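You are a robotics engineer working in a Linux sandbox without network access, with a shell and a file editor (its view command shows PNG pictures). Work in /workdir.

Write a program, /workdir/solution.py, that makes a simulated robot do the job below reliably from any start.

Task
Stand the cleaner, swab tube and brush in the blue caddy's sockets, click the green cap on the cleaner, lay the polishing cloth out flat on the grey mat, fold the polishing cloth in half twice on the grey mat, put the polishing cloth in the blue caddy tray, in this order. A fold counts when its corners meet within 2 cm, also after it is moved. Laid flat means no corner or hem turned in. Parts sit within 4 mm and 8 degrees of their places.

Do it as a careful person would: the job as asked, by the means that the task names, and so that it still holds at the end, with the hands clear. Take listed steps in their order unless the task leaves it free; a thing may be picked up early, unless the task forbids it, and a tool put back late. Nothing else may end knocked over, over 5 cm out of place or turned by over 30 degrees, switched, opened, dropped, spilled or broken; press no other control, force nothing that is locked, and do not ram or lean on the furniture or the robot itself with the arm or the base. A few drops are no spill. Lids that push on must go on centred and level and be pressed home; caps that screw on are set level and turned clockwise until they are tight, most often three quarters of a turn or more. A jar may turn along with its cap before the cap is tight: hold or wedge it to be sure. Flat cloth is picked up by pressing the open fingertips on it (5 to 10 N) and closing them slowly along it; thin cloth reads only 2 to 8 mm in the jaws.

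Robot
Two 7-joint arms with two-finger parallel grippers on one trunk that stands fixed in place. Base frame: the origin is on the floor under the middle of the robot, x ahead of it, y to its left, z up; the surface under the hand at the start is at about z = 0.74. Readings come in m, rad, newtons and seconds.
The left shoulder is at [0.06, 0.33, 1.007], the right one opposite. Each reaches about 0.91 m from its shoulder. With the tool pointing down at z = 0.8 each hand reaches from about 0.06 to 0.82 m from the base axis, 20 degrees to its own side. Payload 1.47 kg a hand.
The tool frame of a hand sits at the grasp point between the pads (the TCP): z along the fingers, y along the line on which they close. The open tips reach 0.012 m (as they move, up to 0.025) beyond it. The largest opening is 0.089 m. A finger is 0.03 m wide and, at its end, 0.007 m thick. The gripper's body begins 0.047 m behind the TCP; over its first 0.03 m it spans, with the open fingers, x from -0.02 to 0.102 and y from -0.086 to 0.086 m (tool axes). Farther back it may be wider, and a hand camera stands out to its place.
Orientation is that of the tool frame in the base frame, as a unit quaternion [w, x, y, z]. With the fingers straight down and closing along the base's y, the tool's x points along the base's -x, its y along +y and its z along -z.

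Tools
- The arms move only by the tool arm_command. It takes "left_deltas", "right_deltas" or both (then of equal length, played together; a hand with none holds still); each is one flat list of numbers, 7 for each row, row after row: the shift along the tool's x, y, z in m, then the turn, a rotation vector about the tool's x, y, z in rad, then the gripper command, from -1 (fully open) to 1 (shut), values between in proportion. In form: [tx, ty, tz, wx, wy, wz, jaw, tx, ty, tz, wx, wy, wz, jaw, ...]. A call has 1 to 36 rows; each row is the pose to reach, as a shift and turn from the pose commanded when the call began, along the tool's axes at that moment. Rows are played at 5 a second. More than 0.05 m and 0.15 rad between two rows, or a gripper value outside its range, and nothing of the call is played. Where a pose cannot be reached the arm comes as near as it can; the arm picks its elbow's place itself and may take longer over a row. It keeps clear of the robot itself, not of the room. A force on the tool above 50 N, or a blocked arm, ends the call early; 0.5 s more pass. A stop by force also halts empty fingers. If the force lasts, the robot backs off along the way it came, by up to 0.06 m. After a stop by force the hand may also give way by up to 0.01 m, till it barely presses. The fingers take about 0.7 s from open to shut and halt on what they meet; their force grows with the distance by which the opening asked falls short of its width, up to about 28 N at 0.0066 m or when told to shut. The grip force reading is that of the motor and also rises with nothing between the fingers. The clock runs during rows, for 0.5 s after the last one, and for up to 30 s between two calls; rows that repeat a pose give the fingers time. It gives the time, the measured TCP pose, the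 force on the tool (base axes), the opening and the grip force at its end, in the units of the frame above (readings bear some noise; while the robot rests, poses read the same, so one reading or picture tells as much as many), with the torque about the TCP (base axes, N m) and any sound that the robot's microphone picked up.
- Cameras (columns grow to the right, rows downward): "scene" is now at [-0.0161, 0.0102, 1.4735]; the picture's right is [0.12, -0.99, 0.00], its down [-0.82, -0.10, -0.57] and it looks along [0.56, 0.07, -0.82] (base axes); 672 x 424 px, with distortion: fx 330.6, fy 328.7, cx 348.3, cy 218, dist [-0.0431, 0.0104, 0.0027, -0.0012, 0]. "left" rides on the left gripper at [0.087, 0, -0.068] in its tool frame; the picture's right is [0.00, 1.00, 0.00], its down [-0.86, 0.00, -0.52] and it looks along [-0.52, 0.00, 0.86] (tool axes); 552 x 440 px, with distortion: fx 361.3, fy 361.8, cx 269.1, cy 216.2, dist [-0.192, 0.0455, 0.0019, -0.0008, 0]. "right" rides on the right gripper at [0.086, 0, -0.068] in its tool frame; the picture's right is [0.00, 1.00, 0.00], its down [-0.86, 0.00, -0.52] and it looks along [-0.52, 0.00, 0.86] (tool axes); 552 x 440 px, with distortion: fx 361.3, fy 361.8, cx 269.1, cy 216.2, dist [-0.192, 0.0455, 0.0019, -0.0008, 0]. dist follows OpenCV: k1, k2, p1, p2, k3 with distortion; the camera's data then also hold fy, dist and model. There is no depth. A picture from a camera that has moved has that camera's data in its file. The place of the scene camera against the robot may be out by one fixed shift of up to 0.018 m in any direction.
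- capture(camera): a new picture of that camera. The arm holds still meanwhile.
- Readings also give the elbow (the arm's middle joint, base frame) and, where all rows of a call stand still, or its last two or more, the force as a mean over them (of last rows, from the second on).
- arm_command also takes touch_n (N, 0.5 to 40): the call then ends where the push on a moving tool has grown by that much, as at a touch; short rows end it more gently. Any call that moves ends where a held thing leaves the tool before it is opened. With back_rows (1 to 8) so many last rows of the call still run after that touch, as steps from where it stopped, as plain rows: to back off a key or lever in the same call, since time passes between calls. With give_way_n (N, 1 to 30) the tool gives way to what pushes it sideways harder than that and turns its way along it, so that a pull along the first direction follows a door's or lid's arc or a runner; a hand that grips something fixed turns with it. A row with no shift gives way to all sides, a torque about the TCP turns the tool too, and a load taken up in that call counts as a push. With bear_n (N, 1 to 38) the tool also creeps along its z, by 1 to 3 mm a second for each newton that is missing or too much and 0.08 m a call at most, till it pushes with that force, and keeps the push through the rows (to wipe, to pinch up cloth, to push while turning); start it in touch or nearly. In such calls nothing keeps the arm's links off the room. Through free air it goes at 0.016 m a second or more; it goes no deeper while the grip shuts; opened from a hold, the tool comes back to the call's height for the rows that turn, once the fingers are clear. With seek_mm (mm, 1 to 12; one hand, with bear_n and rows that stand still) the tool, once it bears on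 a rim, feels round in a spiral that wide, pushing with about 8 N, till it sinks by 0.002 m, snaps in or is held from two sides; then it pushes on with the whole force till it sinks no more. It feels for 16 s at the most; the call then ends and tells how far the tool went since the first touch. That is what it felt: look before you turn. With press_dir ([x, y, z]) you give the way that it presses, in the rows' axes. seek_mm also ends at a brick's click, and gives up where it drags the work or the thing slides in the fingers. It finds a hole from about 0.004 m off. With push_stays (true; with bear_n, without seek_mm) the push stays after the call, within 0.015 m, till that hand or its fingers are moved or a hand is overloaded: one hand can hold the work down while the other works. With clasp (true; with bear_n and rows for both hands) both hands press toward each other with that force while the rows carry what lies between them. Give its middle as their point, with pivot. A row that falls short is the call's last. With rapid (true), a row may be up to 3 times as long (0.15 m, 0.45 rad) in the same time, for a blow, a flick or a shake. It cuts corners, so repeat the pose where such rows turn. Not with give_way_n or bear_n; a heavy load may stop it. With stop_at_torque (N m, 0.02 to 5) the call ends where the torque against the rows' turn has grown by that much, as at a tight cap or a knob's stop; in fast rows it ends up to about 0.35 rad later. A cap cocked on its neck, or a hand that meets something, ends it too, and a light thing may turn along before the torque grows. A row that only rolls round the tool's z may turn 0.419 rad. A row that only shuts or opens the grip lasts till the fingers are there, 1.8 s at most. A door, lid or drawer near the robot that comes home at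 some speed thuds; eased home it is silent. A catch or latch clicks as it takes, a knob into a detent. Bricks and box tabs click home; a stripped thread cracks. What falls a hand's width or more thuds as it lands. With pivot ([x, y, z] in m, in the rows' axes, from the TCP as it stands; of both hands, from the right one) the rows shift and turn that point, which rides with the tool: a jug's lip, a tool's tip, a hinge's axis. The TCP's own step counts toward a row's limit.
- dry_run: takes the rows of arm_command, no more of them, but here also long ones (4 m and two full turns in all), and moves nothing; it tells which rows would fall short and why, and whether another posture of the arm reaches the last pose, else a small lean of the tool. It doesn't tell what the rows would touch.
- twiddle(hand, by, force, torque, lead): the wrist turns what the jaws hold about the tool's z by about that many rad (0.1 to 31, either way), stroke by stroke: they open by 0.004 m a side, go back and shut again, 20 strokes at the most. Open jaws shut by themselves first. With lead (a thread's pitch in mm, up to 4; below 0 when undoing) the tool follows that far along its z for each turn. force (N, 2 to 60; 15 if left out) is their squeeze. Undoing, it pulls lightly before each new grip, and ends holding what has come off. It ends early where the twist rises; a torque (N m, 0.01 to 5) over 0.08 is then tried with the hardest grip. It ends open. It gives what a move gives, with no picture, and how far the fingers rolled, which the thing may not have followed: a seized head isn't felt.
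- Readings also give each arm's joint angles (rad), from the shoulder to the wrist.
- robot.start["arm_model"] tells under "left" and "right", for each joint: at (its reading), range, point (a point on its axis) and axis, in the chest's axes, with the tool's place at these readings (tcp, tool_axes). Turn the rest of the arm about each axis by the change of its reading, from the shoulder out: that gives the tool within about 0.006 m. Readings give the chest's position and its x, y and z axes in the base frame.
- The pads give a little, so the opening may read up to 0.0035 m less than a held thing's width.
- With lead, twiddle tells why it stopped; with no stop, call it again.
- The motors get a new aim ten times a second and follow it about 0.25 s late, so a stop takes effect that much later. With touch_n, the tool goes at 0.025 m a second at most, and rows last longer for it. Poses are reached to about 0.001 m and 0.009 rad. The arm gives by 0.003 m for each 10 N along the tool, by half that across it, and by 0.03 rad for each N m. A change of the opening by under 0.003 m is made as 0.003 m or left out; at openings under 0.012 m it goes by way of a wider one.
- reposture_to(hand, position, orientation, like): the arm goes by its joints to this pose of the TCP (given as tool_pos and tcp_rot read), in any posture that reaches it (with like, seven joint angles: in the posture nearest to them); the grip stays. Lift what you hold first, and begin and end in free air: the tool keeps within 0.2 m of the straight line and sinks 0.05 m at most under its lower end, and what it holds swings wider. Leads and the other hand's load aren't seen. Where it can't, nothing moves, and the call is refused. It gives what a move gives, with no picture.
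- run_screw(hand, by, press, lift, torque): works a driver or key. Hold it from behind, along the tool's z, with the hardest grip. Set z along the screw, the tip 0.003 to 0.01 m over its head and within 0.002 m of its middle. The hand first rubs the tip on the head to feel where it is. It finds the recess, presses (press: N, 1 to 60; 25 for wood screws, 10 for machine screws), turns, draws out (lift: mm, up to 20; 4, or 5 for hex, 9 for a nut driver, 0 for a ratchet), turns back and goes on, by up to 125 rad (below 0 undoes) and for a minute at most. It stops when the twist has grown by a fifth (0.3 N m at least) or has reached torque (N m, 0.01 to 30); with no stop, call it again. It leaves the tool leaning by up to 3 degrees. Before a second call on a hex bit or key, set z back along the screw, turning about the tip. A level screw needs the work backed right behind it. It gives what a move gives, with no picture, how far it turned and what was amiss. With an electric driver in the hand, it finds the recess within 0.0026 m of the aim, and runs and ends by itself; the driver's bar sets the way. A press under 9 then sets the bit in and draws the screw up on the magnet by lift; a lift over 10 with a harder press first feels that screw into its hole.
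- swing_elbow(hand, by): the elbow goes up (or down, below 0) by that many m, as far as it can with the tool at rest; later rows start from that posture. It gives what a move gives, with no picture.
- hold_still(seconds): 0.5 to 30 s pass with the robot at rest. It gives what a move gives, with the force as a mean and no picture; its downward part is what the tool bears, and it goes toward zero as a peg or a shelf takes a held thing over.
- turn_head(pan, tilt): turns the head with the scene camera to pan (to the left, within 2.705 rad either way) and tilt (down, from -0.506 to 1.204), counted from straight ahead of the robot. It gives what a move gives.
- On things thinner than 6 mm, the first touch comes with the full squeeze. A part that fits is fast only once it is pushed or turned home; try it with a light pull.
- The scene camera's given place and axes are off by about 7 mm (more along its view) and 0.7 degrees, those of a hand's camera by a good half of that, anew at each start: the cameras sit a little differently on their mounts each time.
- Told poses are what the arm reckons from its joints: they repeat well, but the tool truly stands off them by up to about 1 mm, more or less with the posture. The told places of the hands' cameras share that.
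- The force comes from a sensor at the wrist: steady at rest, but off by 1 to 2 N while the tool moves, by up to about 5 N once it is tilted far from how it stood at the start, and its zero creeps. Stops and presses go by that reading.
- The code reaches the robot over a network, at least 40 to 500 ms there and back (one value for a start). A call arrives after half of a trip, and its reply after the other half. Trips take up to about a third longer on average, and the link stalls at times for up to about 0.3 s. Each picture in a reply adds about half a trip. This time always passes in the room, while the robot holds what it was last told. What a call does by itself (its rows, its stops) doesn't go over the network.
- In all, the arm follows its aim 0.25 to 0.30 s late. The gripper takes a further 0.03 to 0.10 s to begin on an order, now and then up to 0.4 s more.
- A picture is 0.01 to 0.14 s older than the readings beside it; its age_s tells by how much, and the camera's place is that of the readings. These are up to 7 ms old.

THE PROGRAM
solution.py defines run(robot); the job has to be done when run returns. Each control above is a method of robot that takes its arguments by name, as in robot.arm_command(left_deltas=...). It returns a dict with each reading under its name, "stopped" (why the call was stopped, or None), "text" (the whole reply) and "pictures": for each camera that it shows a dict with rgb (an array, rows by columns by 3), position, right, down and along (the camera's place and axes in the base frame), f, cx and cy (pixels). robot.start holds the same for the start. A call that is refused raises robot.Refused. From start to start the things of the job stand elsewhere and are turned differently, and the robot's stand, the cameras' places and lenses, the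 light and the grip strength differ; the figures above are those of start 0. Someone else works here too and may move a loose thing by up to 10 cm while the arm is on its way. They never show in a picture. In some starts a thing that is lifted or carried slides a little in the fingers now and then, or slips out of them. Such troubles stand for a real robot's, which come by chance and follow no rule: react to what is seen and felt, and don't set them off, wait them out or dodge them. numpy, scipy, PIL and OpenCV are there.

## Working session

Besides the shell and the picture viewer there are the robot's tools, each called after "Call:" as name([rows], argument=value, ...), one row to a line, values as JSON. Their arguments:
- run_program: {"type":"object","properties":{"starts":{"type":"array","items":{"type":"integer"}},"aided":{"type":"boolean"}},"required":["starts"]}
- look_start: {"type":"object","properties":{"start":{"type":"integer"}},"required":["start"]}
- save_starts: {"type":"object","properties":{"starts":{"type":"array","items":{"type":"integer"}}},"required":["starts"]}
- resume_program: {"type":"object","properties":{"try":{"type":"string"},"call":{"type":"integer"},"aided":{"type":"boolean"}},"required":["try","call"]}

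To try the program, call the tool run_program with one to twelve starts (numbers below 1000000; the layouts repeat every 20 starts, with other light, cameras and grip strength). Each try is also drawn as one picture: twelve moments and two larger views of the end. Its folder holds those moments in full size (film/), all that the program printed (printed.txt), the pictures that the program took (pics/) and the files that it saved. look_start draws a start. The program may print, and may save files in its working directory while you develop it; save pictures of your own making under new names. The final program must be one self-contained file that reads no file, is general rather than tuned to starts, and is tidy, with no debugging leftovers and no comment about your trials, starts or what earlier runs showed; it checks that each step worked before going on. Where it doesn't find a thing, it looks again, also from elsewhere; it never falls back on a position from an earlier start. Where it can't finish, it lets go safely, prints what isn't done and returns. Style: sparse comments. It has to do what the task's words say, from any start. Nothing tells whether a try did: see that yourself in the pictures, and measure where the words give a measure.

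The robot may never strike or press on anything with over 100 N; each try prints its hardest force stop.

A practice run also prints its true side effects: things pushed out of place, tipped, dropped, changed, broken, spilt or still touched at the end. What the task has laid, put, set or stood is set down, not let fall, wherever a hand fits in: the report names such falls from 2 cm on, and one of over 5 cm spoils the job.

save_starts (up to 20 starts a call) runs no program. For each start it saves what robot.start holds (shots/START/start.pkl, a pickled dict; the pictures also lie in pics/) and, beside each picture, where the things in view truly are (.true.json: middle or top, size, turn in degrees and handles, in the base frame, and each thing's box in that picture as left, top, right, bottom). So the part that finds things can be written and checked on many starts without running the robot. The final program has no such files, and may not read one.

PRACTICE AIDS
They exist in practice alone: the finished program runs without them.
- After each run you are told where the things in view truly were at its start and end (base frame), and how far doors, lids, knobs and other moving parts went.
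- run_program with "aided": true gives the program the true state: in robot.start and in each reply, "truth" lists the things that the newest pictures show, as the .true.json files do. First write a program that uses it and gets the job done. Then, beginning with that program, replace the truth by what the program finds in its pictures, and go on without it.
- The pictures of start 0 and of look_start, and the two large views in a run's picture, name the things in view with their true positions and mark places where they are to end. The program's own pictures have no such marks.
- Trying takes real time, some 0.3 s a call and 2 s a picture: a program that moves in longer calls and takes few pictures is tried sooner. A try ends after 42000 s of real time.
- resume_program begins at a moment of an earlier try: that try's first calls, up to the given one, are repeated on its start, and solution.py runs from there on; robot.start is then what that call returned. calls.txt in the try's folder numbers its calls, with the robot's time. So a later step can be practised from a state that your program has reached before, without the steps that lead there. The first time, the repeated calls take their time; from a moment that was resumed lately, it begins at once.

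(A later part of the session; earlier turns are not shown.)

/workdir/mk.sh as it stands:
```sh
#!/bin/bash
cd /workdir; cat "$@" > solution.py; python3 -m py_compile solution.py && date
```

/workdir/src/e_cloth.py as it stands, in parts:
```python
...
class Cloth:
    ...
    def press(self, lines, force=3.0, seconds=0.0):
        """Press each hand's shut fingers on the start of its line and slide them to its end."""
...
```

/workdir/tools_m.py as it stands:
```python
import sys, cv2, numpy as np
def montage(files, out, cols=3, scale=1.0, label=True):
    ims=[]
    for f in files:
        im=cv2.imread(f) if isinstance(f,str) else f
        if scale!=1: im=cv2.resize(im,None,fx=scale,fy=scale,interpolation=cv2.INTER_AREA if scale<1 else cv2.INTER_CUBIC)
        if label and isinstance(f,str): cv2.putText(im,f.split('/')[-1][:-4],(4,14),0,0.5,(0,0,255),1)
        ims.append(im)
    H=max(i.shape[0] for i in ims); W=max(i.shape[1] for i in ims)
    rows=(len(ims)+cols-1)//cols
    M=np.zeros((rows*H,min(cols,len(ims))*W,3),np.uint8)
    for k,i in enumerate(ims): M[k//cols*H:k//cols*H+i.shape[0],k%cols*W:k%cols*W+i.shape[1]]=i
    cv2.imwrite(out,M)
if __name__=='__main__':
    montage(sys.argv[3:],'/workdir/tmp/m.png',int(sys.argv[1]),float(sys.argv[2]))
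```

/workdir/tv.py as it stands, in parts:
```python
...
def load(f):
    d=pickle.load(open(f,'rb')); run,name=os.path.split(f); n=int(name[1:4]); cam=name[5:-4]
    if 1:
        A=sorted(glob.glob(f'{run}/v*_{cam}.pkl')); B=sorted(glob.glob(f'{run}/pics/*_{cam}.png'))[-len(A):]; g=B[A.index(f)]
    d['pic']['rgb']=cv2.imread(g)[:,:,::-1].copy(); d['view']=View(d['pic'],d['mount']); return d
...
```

```bash
cd /workdir && cat exp/e20.py; cat tl.py; cat build.sh; cat tc.py
```

```text
BUDGET = 4200; INSET = 0.02; EXP = {'edge': False, 'lip': 'E'}
ORDER = [1, 2, 3, 5, 9, 12, 13, 14, 16, 18, 19, 0]
def fold2(c, o, gap, lays):
    tips = o.quad()
    spot = Spot(tips.mean(0), perp(tips[2] + tips[3] - tips[0] - tips[1]))
    yaw = nearest_turn(bearing(spot.ridge), np.pi, np.pi)
    if c.pinch({c.left: c.left.tips_at(lifted(spot.xy, c.mat.z), yaw, gap)}):
        c.take_up(yaw - c.mat.angle - np.pi - np.pi / 2); q = -np.pi / 2
        for lay in lays:
            c.carry((*c.mat.local(c.left.tips), 0.16, q), step=0.025)
            if lay == 'A':
                arc = [(-0.13 + 0.135 * np.sin(t), 0.03 + 0.14 * np.cos(t), 0.06 - 0.012 * t, -t) for t in np.linspace(0, np.pi / 2, 7)]
                c.comb(0.17, 0.15, *arc, (0.005, -0.08, 0.015, q), (0.005, -0.11, 0.008, q))
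            else:
                c.carry((0, 0.22, 0.155, q), (0, 0.22, 0.155, q), (0, 0.22, 0.145, q), (0, 0.12, 0.11, q), (0, -0.05, 0.018, q), (0, -0.1, 0.008, q), step=0.025)
            c.bench.call('capture', camera='scene'); gaps('chk' + lay, gap, c.left.width)
        c.where = c.mat.point(0, -0.05)[:2]
    c.release(0.03)
def cloth_part(j, c, pk):
    n = ORDER.index(which(j)) if which(j) in ORDER else 1; EXP['lip'] = 'FEC'[n % 3]
    o = c.spread()
    if _tm.time() - _T0 < 3000:
        EXP['lip'] = 'FEC'[(n + 1) % 3]; EXP['edge'] = EXP['lip'] == 'F'; g = c.edge_grips(o)[0]; EXP['edge'] = False
        log('ACT again' + EXP['lip']); c.lay_by_edge(*g); o = c.spread()
    P = c.corner_heights(o); gaps('stereo', np.round(P * 1000))
    c.fold_once(P[:, :2]); o = c.look(); q = o.quad(); gaps('fold1 %.4f' % o.area, np.round(1000 * np.linalg.norm(q - np.roll(q, 1, 0), axis=1)))
    fold2(c, o, (0.04, 0.06)[n // 2 % 2], ('SA', 'AS')[n % 2]); tray = pk.find_caddy().tray; o = c.look(); q = o.quad(); gaps('fold2 %.4f' % o.area, np.round(1000 * np.linalg.norm(q - np.roll(q, 1, 0), axis=1)))
    c.stow(o, tray); o = c.look(); gaps('tray')
def run(robot):
    j = Bench(robot)
    try:
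        j.survey(); pk = Packing(j); pk.find_caddy()
        try:
            for item in pk.ORDER: pk.place(item)
        except Exception:
            import traceback; log(traceback.format_exc()); j.right.grip([OPEN] * 4)
        cloth_part(j, Folding(j), pk)
    except Exception:
        import traceback; log(traceback.format_exc())
import sys,re
for r in sys.argv[1:]:
    out=[]
    for l in open(r+'/log.txt'):
        m=re.match(r'\[(\d+)\] (.*)',l)
        if not m:
            if 'Error' in l or 'Unfinished' in l and 'raise' not in l: out.append(l.strip()[:70])
            continue
        n,t=m.groups()
        if t.startswith('SEE area'): a=t.split(); out.append('#%s %s/%s'%(n,a[2][2:5],a[3]))
        elif t.startswith(('SEE fold','SEE tray','SEE chk')): out.append('#%s '%n+re.sub(r'\.|\s+(?=\s)|(?<=\[) +','',t[4:]))
        elif t.startswith('ACT'): out.append(t.split()[1].upper())
        elif t.startswith('PINCH'): out.append('p'+re.sub(r'0\.00|[\[\] ]','',t[6:].replace(' [',':')))
        elif t.startswith('SPAN'): out.append('s'+t.split()[1][2:5])
        elif t.startswith('STOP'): out.append('STOP@%s(%s)'%(n,t[5:60]))
        elif t.startswith(('UNWIND','REFUSED')): out.append(t[0].lower()+t.split()[1][0])
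        elif t.startswith(('SEEK','TOP')): out.append(t[:11])
    print(r.split('/')[-1],' '.join(out))
#!/bin/bash
./mk.sh src/a_core.py src/b_mat.py src/c_*.py src/d_*.py src/e_*.py "$@"
import sys,re
from tv import *
def seen(run):
    out=[]
    for l in open(run+'/log.txt'):
        m=re.match(r'\[(\d+)\] SEE',l)
        if m: out+=glob.glob(f'{run}/v{int(m.group(1)):03d}_*.pkl')
    return out
if __name__=='__main__':
    cols=int(sys.argv[1]); half=float(sys.argv[2]); res=float(sys.argv[3]); first=int(sys.argv[4]); ims=[]
    for r in sys.argv[5:]:
        row=[topim(load(f),None,half,res,label=f.split('start')[-1][:-4]) for f in seen(r)[first:first+cols]]
        ims+=row+[np.zeros((2,2,3),np.uint8)]*(cols-len(row))
    montage(ims,'/workdir/tmp/m.png',cols)
```

```bash
cd /workdir
python tl.py runs/022_*; cat src/d_items.py
```

```text
022_start0 SEEK -0.001 #125 023/0.27 OPEN p0:32 p0:29 s212 #142 037/0.43 OPEN p0:24 p0:24 s223 ur #161 060/0.69 HEMC p0:24,24 s248 #171 071/0.82 WIPE p0:32,16 #180 071/0.82 WIPE #188 076/0.88 SMOOTH STOP@191(too close) #193 079/0.92 HEMC p0:24,24 s251 #203 072/0.83 WIPE p0:32,19 #212 075/0.87 SMOOTH STOP@215(too close) #217 078/0.9 HEMC p0:24,24 s249 #227 072/0.82 WIPE ur p0:32,16 #238 058/0.66 OPEN p0:19 p0:24 s282 #255 055/0.64 HEMC p0:24,24 s255 #265 070/0.81 WIPE p0:32,24 #274 058/0.68 OPEN p0:24 p0:19 s220 #291 056/0.66 <run_path>.Unfinished: the cloth is not laid flat
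022_start1 ur SEEK -9.999 SEEK -0.000 #111 023/0.27 OPEN p0:24 p0:19 s245 ur #130 045/0.52 OPEN p0:24 p0:29 s276 #147 053/0.62 HEMF p0:17,19 s247 #157 083/0.96 WIPE #163 086/0.98 AGAINE p0:24,24 s254 ur #175 073/0.85 WIPE #181 087/0.99 SHIFT STOP@181(too close) #183 087/0.99 p0:24,24 s248 #195 fold1 00439 05 [294 9 286 6] [295 285] z [1 2 7 1] [294 139 294 146] p0:43 #201 chkS 025 [7 18 19 10] [14 19] z [5 8 17 7] 004 00048 #205 chkA 025 [5 9 14 11] [15 10] z [5 4 13 7] 004 00043 #210 fold2 00232 028 [4 10 14 11] [15 10] z [5 4 13 7] [146 147 149 146] p53 #218 tray 026 [2 4 16 18] [18 5] z [11 10 19 13]
022_start12 SEEK -0.000 #108 023/0.28 OPEN ul p0:23 p1:23 s215 #131 039/0.47 HEMC p0:37,23 s192 #141 039/0.46 OPEN p0:21 p1:23 s246 #160 042/0.5 OPEN p0:28 p0:0.0 ur #177 028/0.35 OPEN p0:0.0108 p0:32 s260 #194 058/0.68 HEMC p0:23,23 s255 #204 072/0.82 WIPE p1:32,32 #215 059/0.68 OPEN p0:23 p0:32 s225 #232 060/0.7 HEMC p0:23,23 s257 ur #244 071/0.81 <run_path>.Unfinished: the cloth is not laid flat
022_start13 ur ul SEEK -0.000 SEEK -0.002 TOP 0.00139 #118 025/0.3 OPEN p0:23 p0:59 s214 #135 054/0.63 HEMF p1:26,4 s209 #147 071/0.82 WIPE #153 079/0.91 SMOOTH STOP@156(too close) ul #160 083/0.97 WIPE #166 084/0.98 HEMF p0:23,23 s237 #176 066/0.76 WIPE ur #184 077/0.89 WIPE ul #192 085/0.98 SHIFT STOP@192(too close) #196 085/0.98 SHIFT STOP@196(too close) #200 085/0.98 SHIFT STOP@200(too close) #204 085/0.98 SMOOTH STOP@207(too close) #209 086/0.97 HEMF p0:23,23 s240 #219 072/0.83 WIPE #225 085/0.98 SHIFT STOP@225(too close) #227 085/0.98 AGAINE p0:23,23 s249 #237 073/0.85 WIPE ur ul #249 078/0.9 WIPE #257 077/0.89 HEME p0:23,23 s253 #267 070/0.8 WIPE #273 085/0.97 p0:23,23 s249 #285 fold1 00442 051 [ 2 293 4 291] [293 291] z [2 8 6 1] [291 141 296 143] p0:36 #291 chkS 025 [35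 24 15 4] [33 18] z [4 15 7 4] 006 00036 #295 chkA 024 [22 13 15 4] [22 17] z [2 13 10 6] 006 00036 #300 fold2 00232 026 [22 13 14 4] [22 16] z [2 13 10 6] [161 146 148 128] ul p33 #310 tray 026 [20 13 17 2] [20 18] z [7 19 15 13]
022_start14 ur TOP 0.00140 #112 021/0.25 OPEN p0:35 p0:24 s216 #129 048/0.56 HEME p0:24,24 s221 #139 076/0.88 WIPE #147 086/0.99 SHIFT #152 086/0.98 AGAINC p0:24,24 s252 #162 072/0.82 WIPE p0:0.0,16 #168 070/0.81 WIPE p0:0.0,32 #174 069/0.79 HEMC p0:24,24 s253 #184 073/0.84 WIPE ur p0:32,0.0 #192 071/0.82 WIPE p0:32,19 #201 076/0.88 SMOOTH STOP@204(too close) #206 079/0.91 HEMC p0:24,29 s253 #216 072/0.82 WIPE p0:16,19 #223 086/0.99 p0:24,24 s244 #235 fold1 00441 051 [294 4 292 5] [295 291] z [2 1 1 3] [291 141 297 143] p0:35 #242 chkA 024 [10 34 3 23] [32 25] z [3 1 2 4] 006 00048 #245 chkS 024 [14 41 6 22] [35 28] z [5 1 1 4] 006 00045 #250 fold2 00234 027 [13 41 6 23] [35 29] z [5 1 1 4] [148 142 148 142] p32 #258 tray 027 [4 29 7 23] [23 28] z [7 6 5 9]
022_start16 ur #108 027/0.32 OPEN p0:27 p0:23 s261 ur #127 054/0.63 HEMC p0:23,27 s255 #137 073/0.86 WIPE p0:2,0.0 #143 072/0.84 WIPE p0:2,23 #152 075/0.86 HEMC p0:23,23 s248 #162 073/0.83 WIPE p0:23,23 ur #173 062/0.72 OPEN p0:16 p0:23 s210 #190 044/0.52 OPEN p0:23 p0:0.0 #205 027/0.32 OPEN p0:16 p0:31 s263 #222 056/0.65 HEMC p0:2,39 s237 #232 061/0.7 HEMC p0:27,74 s212 #242 058/0.67 <run_path>.Unfinished: the cloth is not laid flat
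022_start18 ul ur SEEK 0.0001 SEEK 0.0005 #115 024/0.27 OPEN p0:24 p0:24 s272 #132 051/0.61 HEMF p0:24,2 s251 #142 083/0.95 SMOOTH STOP@145(too close) ur #149 085/0.96 HEMF p1:2,24 s261 #161 077/0.88 WIPE #167 087/0.99 AGAINE p0:24,24 s254 #177 073/0.85 WIPE #183 086/0.98 SHIFT STOP@183(too close) #185 086/0.98 p0:24,16 s247 #197 fold1 00437 05 [291 5 293 3] [293 291] z [8 9 3 1] [295 140 297 141] p0:2 #204 chkA 029 [95 61 14 154] [74 142] z [1 5 1 13] 004 0002 #207 chkS 031 [183 140 17 217] [149 200] z [1 6 1 1] 004 0002 #212 fold2 00276 032 [183 141 17 220] [149 203] z [1 6 1 1] [141 261 38 217] p12 #222 tray 036 [117 76 123 155] [69 174] z [1 6 6 33]
022_start19 ul ur #114 022/0.25 OPEN p0:22 p1:22 s233 #133 042/0.5 HEME STOP@133(too close) #135 042/0.5 HEME STOP@135(too close) #137 042/0.5 OPEN p0:22 p0:19 s252 ur #156 053/0.61 HEME p0:22,22 s172 #166 055/0.63 OPEN p0:22 p0:19 s270 #183 034/0.4 OPEN p1:33 p0:19 s221 #204 034/0.4 HEME p0:3,3 s282 #216 034/0.4 OPEN p0:22 p0:22 s259 ur #237 038/0.45 OPEN p0:11 p0:15 s269 #254 045/0.52 <run_path>.Unfinished: the cloth is not laid flat
022_start2 ul SEEK -0.000 SEEK 0.0010 TOP 0.00150 #114 021/0.25 OPEN p0:24 p1:19 s245 ur #135 056/0.65 HEME p0:24,24 s255 #145 073/0.85 WIPE #151 086/0.99 SHIFT STOP@151(too close) #153 086/0.99 AGAINC p0:24,24 s251 #163 073/0.84 WIPE p0:4,4 #172 070/0.81 WIPE p0:24,24 #181 059/0.68 HEMC p0:24,24 s251 #191 072/0.83 WIPE p1:32,32 #202 069/0.8 WIPE p0:32,32 #211 061/0.7 OPEN p0:16 p0:12 s268 ur ul #234 028/0.33 OPEN p0:48 p0:0.0 #249 027/0.33 OPEN p0:43 p0:19 s265 #266 043/0.5 <run_path>.Unfinished: the cloth is not laid flat
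022_start3 ur SEEK -0.001 SEEK 9.9999 TOP 0.00099 #115 022/0.26 OPEN p0:24 p0:19 s238 #132 047/0.56 HEMC p0:24,24 s243 ur #144 074/0.85 WIPE p0:17,31 #153 075/0.86 WIPE #161 074/0.86 HEMC STOP@162(stopped in row 14 (right hand): the force on the tool p) #164 074/0.86 HEMC STOP@165(stopped in row 19 (right hand): the arm was blocked (ha) #167 074/0.86 OPEN p0:29 p0:31 s270 ur #186 054/0.62 HEMC p0:19,24 s235 #196 062/0.71 HEMC p0:24,24 s245 #206 072/0.84 WIPE ul p0:19,19 #217 070/0.82 WIPE p2:19,41 ur #232 072/0.83 HEMC p2:24,0.0 #242 073/0.84 HEMC p0:24,24 s259 #252 072/0.82 WIPE p0:0.0,17 #258 073/0.84 WIPE p0:0.0,19 #264 072/0.83 HEMC p0:24,24 s252 ur #276 073/0.83 <run_path>.Unfinished: the cloth is not laid flat
022_start5 ur #110 024/0.29 OPEN p0:23 p0:99 s264 ur #129 055/0.66 HEMF p0:23,23 s253 #139 082/0.95 SMOOTH STOP@142(too close) ur #146 084/0.98 HEMF p0:23,23 s246 #156 084/0.98 SMOOTH ul ur STOP@162(too close) #164 084/0.98 HEMF p0:27,23 s248 #174 082/0.95 SMOOTH ul ur STOP@180(too close) #182 083/0.95 HEMF p0:23,23 s249 #192 083/0.96 SMOOTH ul ur STOP@198(too close) #200 083/0.96 HEMF p0:23,23 s246 #210 082/0.95 WIPE ul ur #221 080/0.94 SMOOTH STOP@224(too close) #226 084/0.97 HEMF p0:19,23 s246 #236 065/0.77 WIPE #242 072/0.84 WIPE #248 079/0.93 SMOOTH STOP@251(too close) ur #255 082/0.94 HEMF p0:23,23 s251 #265 070/0.82 WIPE #271 083/0.96 SMOOTH ul STOP@276(too close) ur #280 083/0.97 HEMF p0:23,23 s250 #290 071/0.84 WIPE #296 080/0.94 SMOOTH ur STOP@301(too close) #303 082/0.96 HEMF ul p0:23,23 s247 #315 070/0.83 WIPE ul #323 083/0.97 SMOOTH ur STOP@328(too close) #330 083/0.97 HEMF p0:27,23 s251 #340 071/0.82 <run_path>.Unfinished: the cloth is not laid flat
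022_start9 ur #108 022/0.26 OPEN p0:23 STOP@112(fell short) STOP@114(fell short) p0:23 s241 ul ur #130 046/0.54 HEME STOP@130(too close) #132 046/0.54 HEME STOP@132(too close) #134 046/0.54 OPEN p0:23 p0:23 s241 #151 060/0.7 HEME p0:23,23 s246 #161 073/0.84 WIPE #167 087/1.0 SHIFT STOP@167(too close) #169 087/1.0 AGAINC p0:23,23 s257 ur #181 071/0.81 WIPE ul p0:32,23 #192 069/0.78 WIPE p0:44,21 #201 076/0.87 HEMC p0:23,23 s250 #211 073/0.84 WIPE p0:21,32 #220 072/0.83 WIPE p0:17,32 #229 072/0.82 HEMC STOP@230(stopped in row 22 (right hand): the force on the tool p) #232 071/0.82 HEMC p2:0.0,21 #244 069/0.79 OPEN p0:0.0 #250 073/0.84 WIPE p0:32,21 #259 074/0.84 WIPE p2:0.0,0.0 #269 074/0.85 <run_path>.Unfinished: the cloth is not laid flat


# ---------------------------------------------------------------- the items

CAP_SEAT = 0.078
CARRY = 0.125


class Packing:
    """Stands the items in the caddy with the right hand, and caps the cleaner."""

    ORDER = (CLEANER, SWABS, BRUSH, CAP)

    def __init__(self, bench):
        self.bench, self.hand, self.mat = bench, bench.right, bench.mat
        self.floor = self.mat.z + FLOOR_HEIGHT
        self.caddy = Caddy(self.mat.point(0.0, -0.3)[:2], self.mat.angle)
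        self.loose = {}

    def find_caddy(self):
        for shift, turn in (((0, 0), 0), ((0, 0), 0.7), ((0, 0.15), 0), ((-0.1, 0), -0.7), ((0, 0.3), 0)):
            aim = self.caddy.centre + shift
            caddy = find_caddy(self.bench.picture(self.hand, aim, 0.42, turn - np.pi, 0.1), aim, self.mat.z)
            if caddy:
                self.caddy = caddy; log('CADDY', caddy.centre, caddy.angle, TRUTH.get('cleaning caddy', {}).get('centre'))
                return caddy
        raise Unfinished("the blue caddy is not in sight")

    def search(self, item):
        """Look for the loose items from two sides, further afield while this one is missing."""
        for ahead, left, turn in ((-0.18, 0.02, 0), (-0.18, 0.02, 0.5), (-0.15, 0.25, 0), (-0.05, 0, 0), (0, 0.3, 0)):
            aim = self.caddy.point(ahead, left)
            views = [self.bench.picture(self.hand, aim, 0.33, turn + side - np.pi, 0.55) for side in (-0.45, 0.45)]
            places = [(score, foot, each) for each in self.ORDER[self.ORDER.index(item):]
                      for score, foot in rate_places(views, each, aim, self.mat.z, 0.25)]
            self.loose = {}
            for _, foot, each in sorted(places, key=lambda place: -place[0]):
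                taken = [*self.loose.values(), *map(self.caddy.socket, self.ORDER)]
                if each not in self.loose and np.linalg.norm(taken - foot, axis=1).min() > 0.02:
                    self.loose[each] = foot
            if item in self.loose:
                return
        raise Unfinished(f"the {item.name} is not seen standing on the table")

    def placing(self, item):
        """Yaw at the socket, with the fingers clear of the neighbours, and the lean that the reach asks for."""
        yaw = self.caddy.angle - (np.pi if item.socket == CLEANER.socket else 1.5 * np.pi)
        pose = np.r_[self.caddy.socket(item), self.mat.z + (0.16 if item is CAP else 0.12), yaw, 0, 0, 0]
        for lean in np.arange(0, 0.41, 0.05):
            if self.hand.stretch(self.hand.at(pose, tilt=-lean * heading(yaw))) < 0.635:
                return yaw, lean
        return yaw, 0.0

    def picking_yaw(self, item, liked):
        """The yaw at which the fingers and the camera's view keep clear of what stands near."""
        others = [xy for each, xy in self.loose.items() if each is not item]
        if item is CAP:
            others += [self.caddy.point(-0.115, left) for left in np.linspace(-0.09, 0.09, 13)]
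        others = np.reshape(others + [(9, 9)], (-1, 2)) - self.loose[item]

        def room(yaw):
            ahead, aside = others @ heading(yaw), np.abs(others @ perp(heading(yaw)))
            fingers = np.hypot(np.maximum(np.abs(ahead) - 0.015, 0), np.maximum(aside - 0.05, 0)).min()
            sight = np.hypot(np.maximum(np.abs(ahead + 0.06) - 0.05, 0), aside).min()
            return min(fingers, 0.032) + 0.1 * min(fingers, 0.05) + 0.3 * min(sight, 0.035) - 0.0005 * abs(yaw - liked)
        return max(self.hand.easy_yaw(self.loose[item]) + np.linspace(-2.2, 2.2, 45), key=room)

    def holds(self, item):
        return -0.004 < self.hand.width - item.width < 0.002

    def rise(self):
        self.hand.go(self.hand.at(z=max(self.hand.position[2], self.mat.z + 0.17)))

    def let_go(self, item):
        self.hand.grip([max(item.width + 0.012, self.hand.gap)] * 3)
        self.rise()

    def pick(self, item, wary):
        """One try at taking the item from where it was last seen. Returns how far its foot is under the TCP."""
        hand, (liked, lean) = self.hand, self.placing(item)
        yaw = self.picking_yaw(item, liked)
        pose = hand.at(xy=self.loose[item], yaw=yaw, tilt=-lean * heading(yaw), gap=item.width + 0.025,
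                       z=self.mat.z + max(item.height, 0.04) + 0.05)
        self.rise()
        self.bench.alone(hand, hand.at(pose, z=self.mat.z + 0.17), pose)
        foot = find_item(hand.look(), item, pose, self.mat.z, 0.012)
        if foot is None:
            return None
        self.loose[item] = foot
        hand.go(hand.at(pose, xy=foot))
        if hand.go(hand.at(pose, xy=foot, z=self.mat.z + item.grip), step=0.005, touch_n=3):
            return None
        if wary and find_item(hand.look(), item, foot, self.mat.z, 0.004, (0, 0.078)) is None:
            return None
        hand.grip(item.width + np.array([0.014, 0.007, 0.002, -0.004, -0.02, -0.02]))
        drop = hand.position[2] - self.mat.z
        for up, step in ((0.015, 0.008), (CARRY, 0.04)):
            if self.holds(item):
                hand.go(hand.at(z=self.mat.z + drop + up), step=step)
        return drop if self.holds(item) else None

    def aim(self, item, drop):
        """Look at the held item's foot and at its place. Returns the pose over the place, and the foot's offset."""
        hand, (yaw, lean) = self.hand, self.placing(item)
        socket, ahead = self.caddy.socket(item), heading(self.caddy.angle)
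        pose = hand.at(xy=socket, z=self.mat.z + drop + (0.15 if item is CAP else 0.11), yaw=yaw, tilt=-lean * heading(yaw))
        for back, search in ((0.0, 0.012), (0.02, 0.012), (0.04, 0.022)):
            look = hand.at(pose, xy=socket - back * ahead)
            while hand.stretch(look) > 0.635:
                look[:2] -= 0.005 * ahead
            if np.linalg.norm(hand.position[:2] - socket) > 0.08:
                hand.go(hand.at(look, xy=socket - 0.08 * ahead, z=max(look[2], hand.position[2])))
            hand.go(look)
            if not self.holds(item):
                break
            view = hand.look()
            if item is CAP:
                place = find_item(view, CLEANER, socket, self.floor, search, (0.03, 1))
            else:
                place = fit_ring(view, socket, self.mat.z + RIM_HEIGHT - 0.0015, item.socket[1], search)
            log('AIM', place, socket, hand.position)
            if place is not None:
                self.caddy = Caddy(self.caddy.centre + place - socket, self.caddy.angle)
                foot = find_item(view, item, hand.position, hand.position[2] - drop, 0.009, (0, 0.03))
                return hand.at(pose, xy=place), np.zeros(2) if foot is None else foot - hand.position[:2]
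        return None, None

    def push(self, force, **options):
        down = (-UP @ self.hand.axes).tolist()
        return self.hand.grip([0.0] * 12, bear_n=force, press_dir=down, **options)["text"]

    def insert(self, item, drop):
        """Let the held item down onto its seat. Returns whether it got there."""
        hand = self.hand
        rim = self.floor + CLEANER.height if item is CAP else self.mat.z + RIM_HEIGHT
        seat = self.floor + (CAP_SEAT if item is CAP else 0)
        for attempt in range(4):
            pose, offset = self.aim(item, drop)
            if pose is None:
                return False
            # An item that has slid down in the fingers seems to sit off centre; the first touch tells.
            if attempt % 2 or np.linalg.norm(offset) < 0.002:
                pose[:2] -= offset
            over = hand.at(pose, z=rim + drop + 0.016)
            hand.go(hand.at(over, z=max(hand.position[2] - 0.02, over[2])), over)
            hand.go(hand.at(pose, z=seat + drop - 0.004), step=0.004, touch_n=4)
            height = hand.position[2] - drop; log('SEAT', height - seat, offset)
            if height > (rim + seat) / 2 and self.holds(item):
                drop += max(height - rim, 0)
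                self.push(10, seek_mm=4); log('SEEK', hand.position[2] - drop - seat, hand.position[:2] - pose[:2])
            if hand.position[2] - drop < (rim + seat) / 2:
                return True
            hand.go(hand.at(z=rim + drop + 0.02))
        return False

    def put_back(self, item, drop):
        hand = self.hand
        if self.holds(item):
            high = hand.at(z=max(hand.position[2], self.mat.z + drop + CARRY))
            place = hand.at(high, xy=self.loose[item], yaw=self.picking_yaw(item, high[3]))
            place[4:6] = -np.linalg.norm(high[4:6]) * heading(place[3])
            hand.go(hand.at(high, xy=high[:2] - 0.01 * heading(self.caddy.angle)), place,
                    hand.at(place, z=self.mat.z + drop + 0.025))
            hand.go(hand.at(place, z=self.mat.z + drop - 0.01), step=0.004, touch_n=3)

    def click_cap(self):
        """Press the held cap home. If it slides in the fingers instead, press on its top."""
        hand, top = self.hand, self.floor + CAP_SEAT + CAP.height
        clicked = "snap" in self.push(30)
        hand.go(hand.at(z=hand.position[2] + 0.003))
        self.let_go(CAP)
        for force in (34, 40, 40):
            if clicked:
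                break
            xy = find_item(hand.look(), CLEANER, self.caddy.socket(CAP), self.floor, 0.006, (0.03, 0.07))
            pose = hand.tips_at(lifted(self.caddy.socket(CAP) if xy is None else xy, top), self.placing(CAP)[0], 0.0)
            hand.go(hand.at(pose, z=pose[2] + 0.03))
            hand.go(hand.at(pose, z=pose[2] - 0.004), step=0.002, touch_n=5)
            clicked = hand.tips[2] < top + 0.0025; log('TOP', hand.tips[2] - top)
            if not clicked:
                clicked = "snap" in hand.sink(0.02, touch_n=force)["text"]
            self.rise()
        return clicked

    def is_placed(self, item):
        socket = self.caddy.socket(item)
        height, span = (self.floor + CAP_SEAT, (0, 1)) if item is CAP else (self.floor, (0.03, 1))
        for turn in (0, 0.6, -0.6):
            view = self.bench.picture(self.hand, socket, 0.3, self.caddy.angle + turn - np.pi, 0.4)
            if find_item(view, item, socket, height, 0.009, span) is not None:
                return True
        return False

    def place(self, item):
        for attempt in range(7):
            if attempt or item not in self.loose:
                self.find_caddy()
                self.search(item)
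            drop = self.pick(item, attempt % 3 < 2)
            seated = drop is not None and self.insert(item, drop)
            if drop is not None and not seated:
                self.put_back(item, drop)
            if seated and item is CAP and not self.click_cap():
                break
            self.let_go(item)
            if drop is not None and self.is_placed(item):
                del self.loose[item]; log('PLACED', item.name)
                return
        raise Unfinished(f"the {item.name} would not go into its place")
```

```bash
cd /workdir && python - <<'EOF'
import pickle,glob
f=sorted(glob.glob('runs/022_start1/v*.pkl'))[-1]
d=pickle.load(open(f,'rb'))
import pprint
pprint.pprint(d['truth']['polishing cloth'])
print(d['truth'].keys())
EOF
ls runs/022_start1 | head -50; cat runs/022_start1/printed.txt | head -30; cat tv.py
```

```text
{'centre': [0.508, -0.303, 0.748],
 'corners': [[0.441, -0.23, 0.753],
             [0.441, -0.381, 0.745],
             [0.582, -0.38, 0.754],
             [0.586, -0.233, 0.746]],
 'lies_open': 0.26,
 'name': 'polishing cloth',
 'own_corners': [[0.441, -0.23, 0.751],
                 [0.44, -0.234, 0.75],
                 [0.432, -0.244, 0.759],
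                 [0.441, -0.23, 0.753]],
 'top_z': 0.77}
dict_keys(['screen cleaner', 'swab tube', 'dust brush', 'cleaner cap', 'polishing cloth', 'grey mat', 'blue caddy tray', 'cleaning caddy', 'dead battery', 'smartphone cover', 'bench supply', 'red test lead', 'black test lead', 'red banana plug', 'bench meter', 'black banana plug', 'coil plate', 'connector bracket', 'new battery', 'smartphone leaflet'])
calls.txt
film
film.png
log.txt
pics
printed.txt
solution.py
v003_left.pkl
v007_right.pkl
v009_right.pkl
v011_right.pkl
v013_right.pkl
v015_left.pkl
v017_left.pkl
v019_left.pkl
v021_left.pkl
v023_right.pkl
v025_right.pkl
v027_right.pkl
v031_right.pkl
v034_right.pkl
v037_right.pkl
v043_right.pkl
v049_right.pkl
v052_right.pkl
v055_right.pkl
v061_right.pkl
v068_right.pkl
v071_right.pkl
v074_right.pkl
v080_right.pkl
v087_right.pkl
v090_right.pkl
v093_right.pkl
v099_right.pkl
v109_right.pkl
v111_left.pkl
v118_right.pkl
v130_left.pkl
v137_right.pkl
v147_left.pkl
v157_left.pkl
v163_left.pkl
v175_left.pkl
v181_left.pkl
v183_left.pkl
v185_left.pkl
v195_left.pkl
v201_scene.pkl
v205_scene.pkl
import sys,glob,pickle,os
sys.path.insert(0,'/workdir/src')
from a_core import *
from tools_m import montage
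def load(f):
    d=pickle.load(open(f,'rb')); run,name=os.path.split(f); n=int(name[1:4]); cam=name[5:-4]
    if 1:
        A=sorted(glob.glob(f'{run}/v*_{cam}.pkl')); B=sorted(glob.glob(f'{run}/pics/*_{cam}.png'))[-len(A):]; g=B[A.index(f)]
    d['pic']['rgb']=cv2.imread(g)[:,:,::-1].copy(); d['view']=View(d['pic'],d['mount']); return d
def topim(d,c=None,half=0.22,res=0.0015,mark=True,label=''):
    v=d['view']; t=d['truth'].get('polishing cloth')
    if c is None: c=t['centre'] if t else v.on_plane([276,200],0.74)
    n=int(2*half/res); a,b=np.meshgrid(np.arange(n),np.arange(n))
    im=v.sample(v.rgb,np.stack([c[0]+half-b*res,c[1]+half-a*res,np.full(a.shape,0.742)],-1))[:,:,::-1].copy()
    if t and mark:
        for k,Q in enumerate(t['own_corners']):
            P=v.on_plane(v.project(Q),0.742); q=(int(round((c[1]+half-P[1])/res)),int(round((c[0]+half-P[0])/res)))
            cv2.circle(im,q,2,(0,0,255),1); cv2.putText(im,'%d:%d'%(k,round(1000*(Q[2]-0.74))),(q[0]+4,q[1]),0,0.35,(0,0,255),1)
    cv2.putText(im,label,(3,12),0,0.4,(255,0,0),1)
    return im
if __name__=='__main__':
    cols=int(sys.argv[1]); half=float(sys.argv[2]); res=float(sys.argv[3])
    montage([topim(load(f),None,half,res,label=f.split('start')[-1][:-4]) for f in sys.argv[4:]],'/workdir/tmp/m.png',cols)
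```

```bash
cd /workdir && grep -h "SEE fold" runs/021_*/log.txt | cut -c1-150; grep -l "SEE fold2" runs/021_*/log.txt; python tv.py 3 0.11 0.0006 runs/022_start1/v210_left.pkl runs/022_start13/v300_left.pkl runs/022_start14/v250_left.pkl
```

```text
[198] SEE fold1 0.0439 0.51 [290.   2. 290.   5.] [289. 291.] z [2. 1. 1. 4.] [289. 146. 296. 143.]
[209] SEE fold2 0.0236 0.27 [13. 35.  4. 22.] [34. 23.] z [1. 1. 3. 4.] [150. 143. 144. 149.]
[242] SEE fold1 0.0445 0.52 [294.  36. 290.  11.] [305. 279.] z [1. 1. 1. 1.] [287. 145. 294. 143.]
[253] SEE fold2 0.0332 0.39 [ 93. 143.   5. 200.] [144. 201.] z [1. 3. 1. 1.] [220.  45. 256. 150.]
[200] SEE fold1 0.0442 0.49 [  4. 293.   6. 296.] [295. 294.] z [3. 3. 1. 1.] [290. 143. 297. 145.]
[211] SEE fold2 0.0231 0.27 [20. 12. 13.  9.] [17. 21.] z [1. 1. 1. 2.] [144. 142. 145. 148.]
[174] SEE fold1 0.0443 0.51 [  9. 292.   6. 286.] [287. 291.] z [1. 1. 3. 9.] [291. 147. 301. 141.]
[187] SEE fold2 0.0234 0.27 [ 7.  4. 10.  9.] [14.  7.] z [2. 4. 6. 1.] [144. 143. 139. 155.]
runs/021_start1/log.txt
runs/021_start14/log.txt
runs/021_start19/log.txt
runs/021_start9/log.txt
```

View /workdir/tmp/m.png

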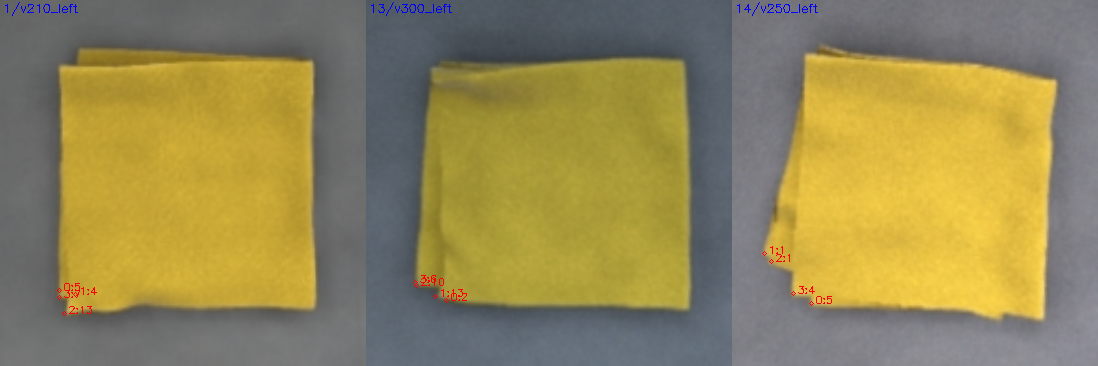

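```bash
cd /workdir && sed -n '/^\[16[0-6]\]/p' runs/022_start3/log.txt | cut -c1-230; echo; sed -n '/^\[2\(29\|30\)\]/p' runs/022_start9/log.txt | cut -c1-230; echo; sed -n '/^\[11[0-5]\]/p' runs/022_start9/log.txt | cut -c1-200; grep MAT runs/022_start{3,9}/log.txt | cut -c1-80; python tc.py 8 0.24 0.0026 0 runs/022_start19 runs/022_start12 runs/022_start9 runs/022_start16
```

```text
[160]   . l t405 r1782 [ 0.629 -0.07   1.108  3.142  0.403 -0.071  0.089] w 0.0883 F [0.8 1.1 0.9]   
[161]   pic left [[0.804, -0.192, 0.742], [0.514, -0.209, 0.741], [0.493, 0.051, 0.743], [0.729, 0.089, 0.745]] 0.86 0.768
[161] SEE area 0.0740 0.86 [291. 290. 261. 239.] [395. 367.] z [2. 1. 3. 5.] [(89, 4, [21, 22]), (81, 4, [29, 15]), (86, 1, [4, 4]), (63, 12, [2, 4])] 2 5 [259. 286. 289. 238.] 332.0
[161] ACT hemC 0
[162]   . l t410 r1793 [ 0.536 -0.074  0.904  3.19   0.02  -0.006  0.036] w 0.0365 F [ 0.5 -0.8 -2. ]  stopped in row 14 (right hand): the force on the tool passed its limit at 52 N (the readin 
[162]   . r t410 r1793 [ 0.754 -0.251  0.902 -3.081  0.138  0.02   0.036] w 0.0365 F [-3.6 -0.1  1.2]  stopped in row 14 (right hand): the force on the tool passed its limit at 52 N (the readin 
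[162] STOP stopped in row 14 (right hand): the force on the tool passed its limit at 52 N (the readings are from after the stop); the commanded pose is now the measured one
[163]   . l t414 r1802 [ 0.635 -0.071  1.111  3.142  0.428 -0.079  0.089] w 0.0888 F [0.7 0.6 0.9]   |stops so far: 1, the hardest at 52 N
[163]   . r t414 r1802 [ 0.383 -0.391  1.027 -2.694 -0.024 -0.001  0.089] w 0.0888 F [ 0.5  0.3 -0.5]   |stops so far: 1, the hardest at 52 N
[164]   pic left [[0.804, -0.192, 0.742], [0.514, -0.209, 0.741], [0.493, 0.051, 0.743], [0.729, 0.089, 0.745]] 0.86 0.768
[164] SEE area 0.0742 0.86 [291. 290. 261. 239.] [395. 367.] z [2. 1. 3. 5.] [(91, 4, [21, 22]), (83, 3, [29, 14]), (86, 1, [4, 5]), (63, 13, [2, 4])] 2 5 [259. 287. 289. 238.] 332.0
[164] ACT hemC 1
[165]   . l t420 r1814 [ 0.694  0.149  0.893  4.956  0.006 -0.005  0.036] w 0.0355 F [ 0.1  0.  -0.2]  stopped in row 19 (right hand): the arm was blocked (hand on something outside); the comma 
[165]   . r t420 r1814 [ 0.739 -0.275  0.895 -4.441 -0.015  0.004  0.036] w 0.0355 F [ 0.4  0.  -0.8]  stopped in row 19 (right hand): the arm was blocked (hand on something outside); the comma 
[165] STOP stopped in row 19 (right hand): the arm was blocked (hand on something outside); the commanded pose is now the measured one
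[166]   . l t426 r1829 [ 0.635 -0.074  1.108  3.142  0.421 -0.075  0.089] w 0.0888 F [0.8 0.7 0.9]   |stops so far: 2, the hardest at 52 N
[166]   . r t426 r1829 [ 0.38  -0.388  1.02  -2.7    0.003 -0.003  0.089] w 0.0883 F [ 0.6  0.3 -0.4]   |stops so far: 2, the hardest at 52 N

[229]   pic left [[0.631, -0.162, 0.741], [0.507, 0.105, 0.746], [0.744, 0.201, 0.763], [0.788, -0.074, 0.759]] 0.82 0.766
[229] SEE area 0.0721 0.82 [181. 294. 256. 279.] [381. 333.] z [ 1.  6. 23. 19.] [(99, 2, [20, 29]), (95, 4, [14, 7]), (94, 4, [1, 10]), (91, 1, [29, 26])] 1 5 [293. 214. 293. 260.] 308.0
[229] ACT hemC 0
[230]   . l t651 r3379 [ 0.549  0.128  0.841  5.15  -0.01  -0.001  0.036] w 0.0359 F [-2.2 -2.5 -2.1]  stopped in row 22 (right hand): the force on the tool passed its limit at 62 N (the readin 
[230]   . r t651 r3379 [ 0.669 -0.157  0.873 -4.278  0.004 -0.024  0.036] w 0.0372 F [-0.8  1.9 -3.6]  stopped in row 22 (right hand): the force on the tool passed its limit at 62 N (the readin 
[230] STOP stopped in row 22 (right hand): the force on the tool passed its limit at 62 N (the readings are from after the stop); the commanded pose is now the measured one

[110]   . l t232 r723 [0.561 0.329 0.767 3.22  0.006 0.002 0.   ] w 0.0061 F [ 0.3 -0.6  7.6] {'bear_n': 8}  
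[111]   . l t234 r744 [0.559 0.33  0.792 3.22  0.002 0.002 0.   ] w 0.0023 F [0.  0.  0.2]   
[111] PINCH 0 [0.0023]
[112]   . l t238 r794 [ 0.495 -0.048  1.182  3.15   0.135 -0.124  0.   ] w 0.0023 F [-0.5  0.6 -0.5]   
[112] STOP fell short
[113]   . l t240 r812 [ 0.494 -0.051  1.184  3.148  0.133 -0.132  0.   ] w 0.0023 F [-0.6  0.7  0. ]   
[114]   . l t241 r821 [ 0.494 -0.05   1.183  3.148  0.133 -0.132  0.   ] w 0.0023 F [-0.4  0.7 -0.2]   
[114] STOP fell short
[115]   . l t247 r859 [ 0.492  0.33   0.779  3.136  0.004 -0.002  0.   ] w 0.0023 F [-0.1  0.   0.1]   
runs/022_start3/log.txt:[23] MAT [ 0.4705 -0.0085] 0.740300097998922 0.002603252
runs/022_start9/log.txt:[22] MAT [0.5209 0.039 ] 0.7391000979998039 6.3640928380
```

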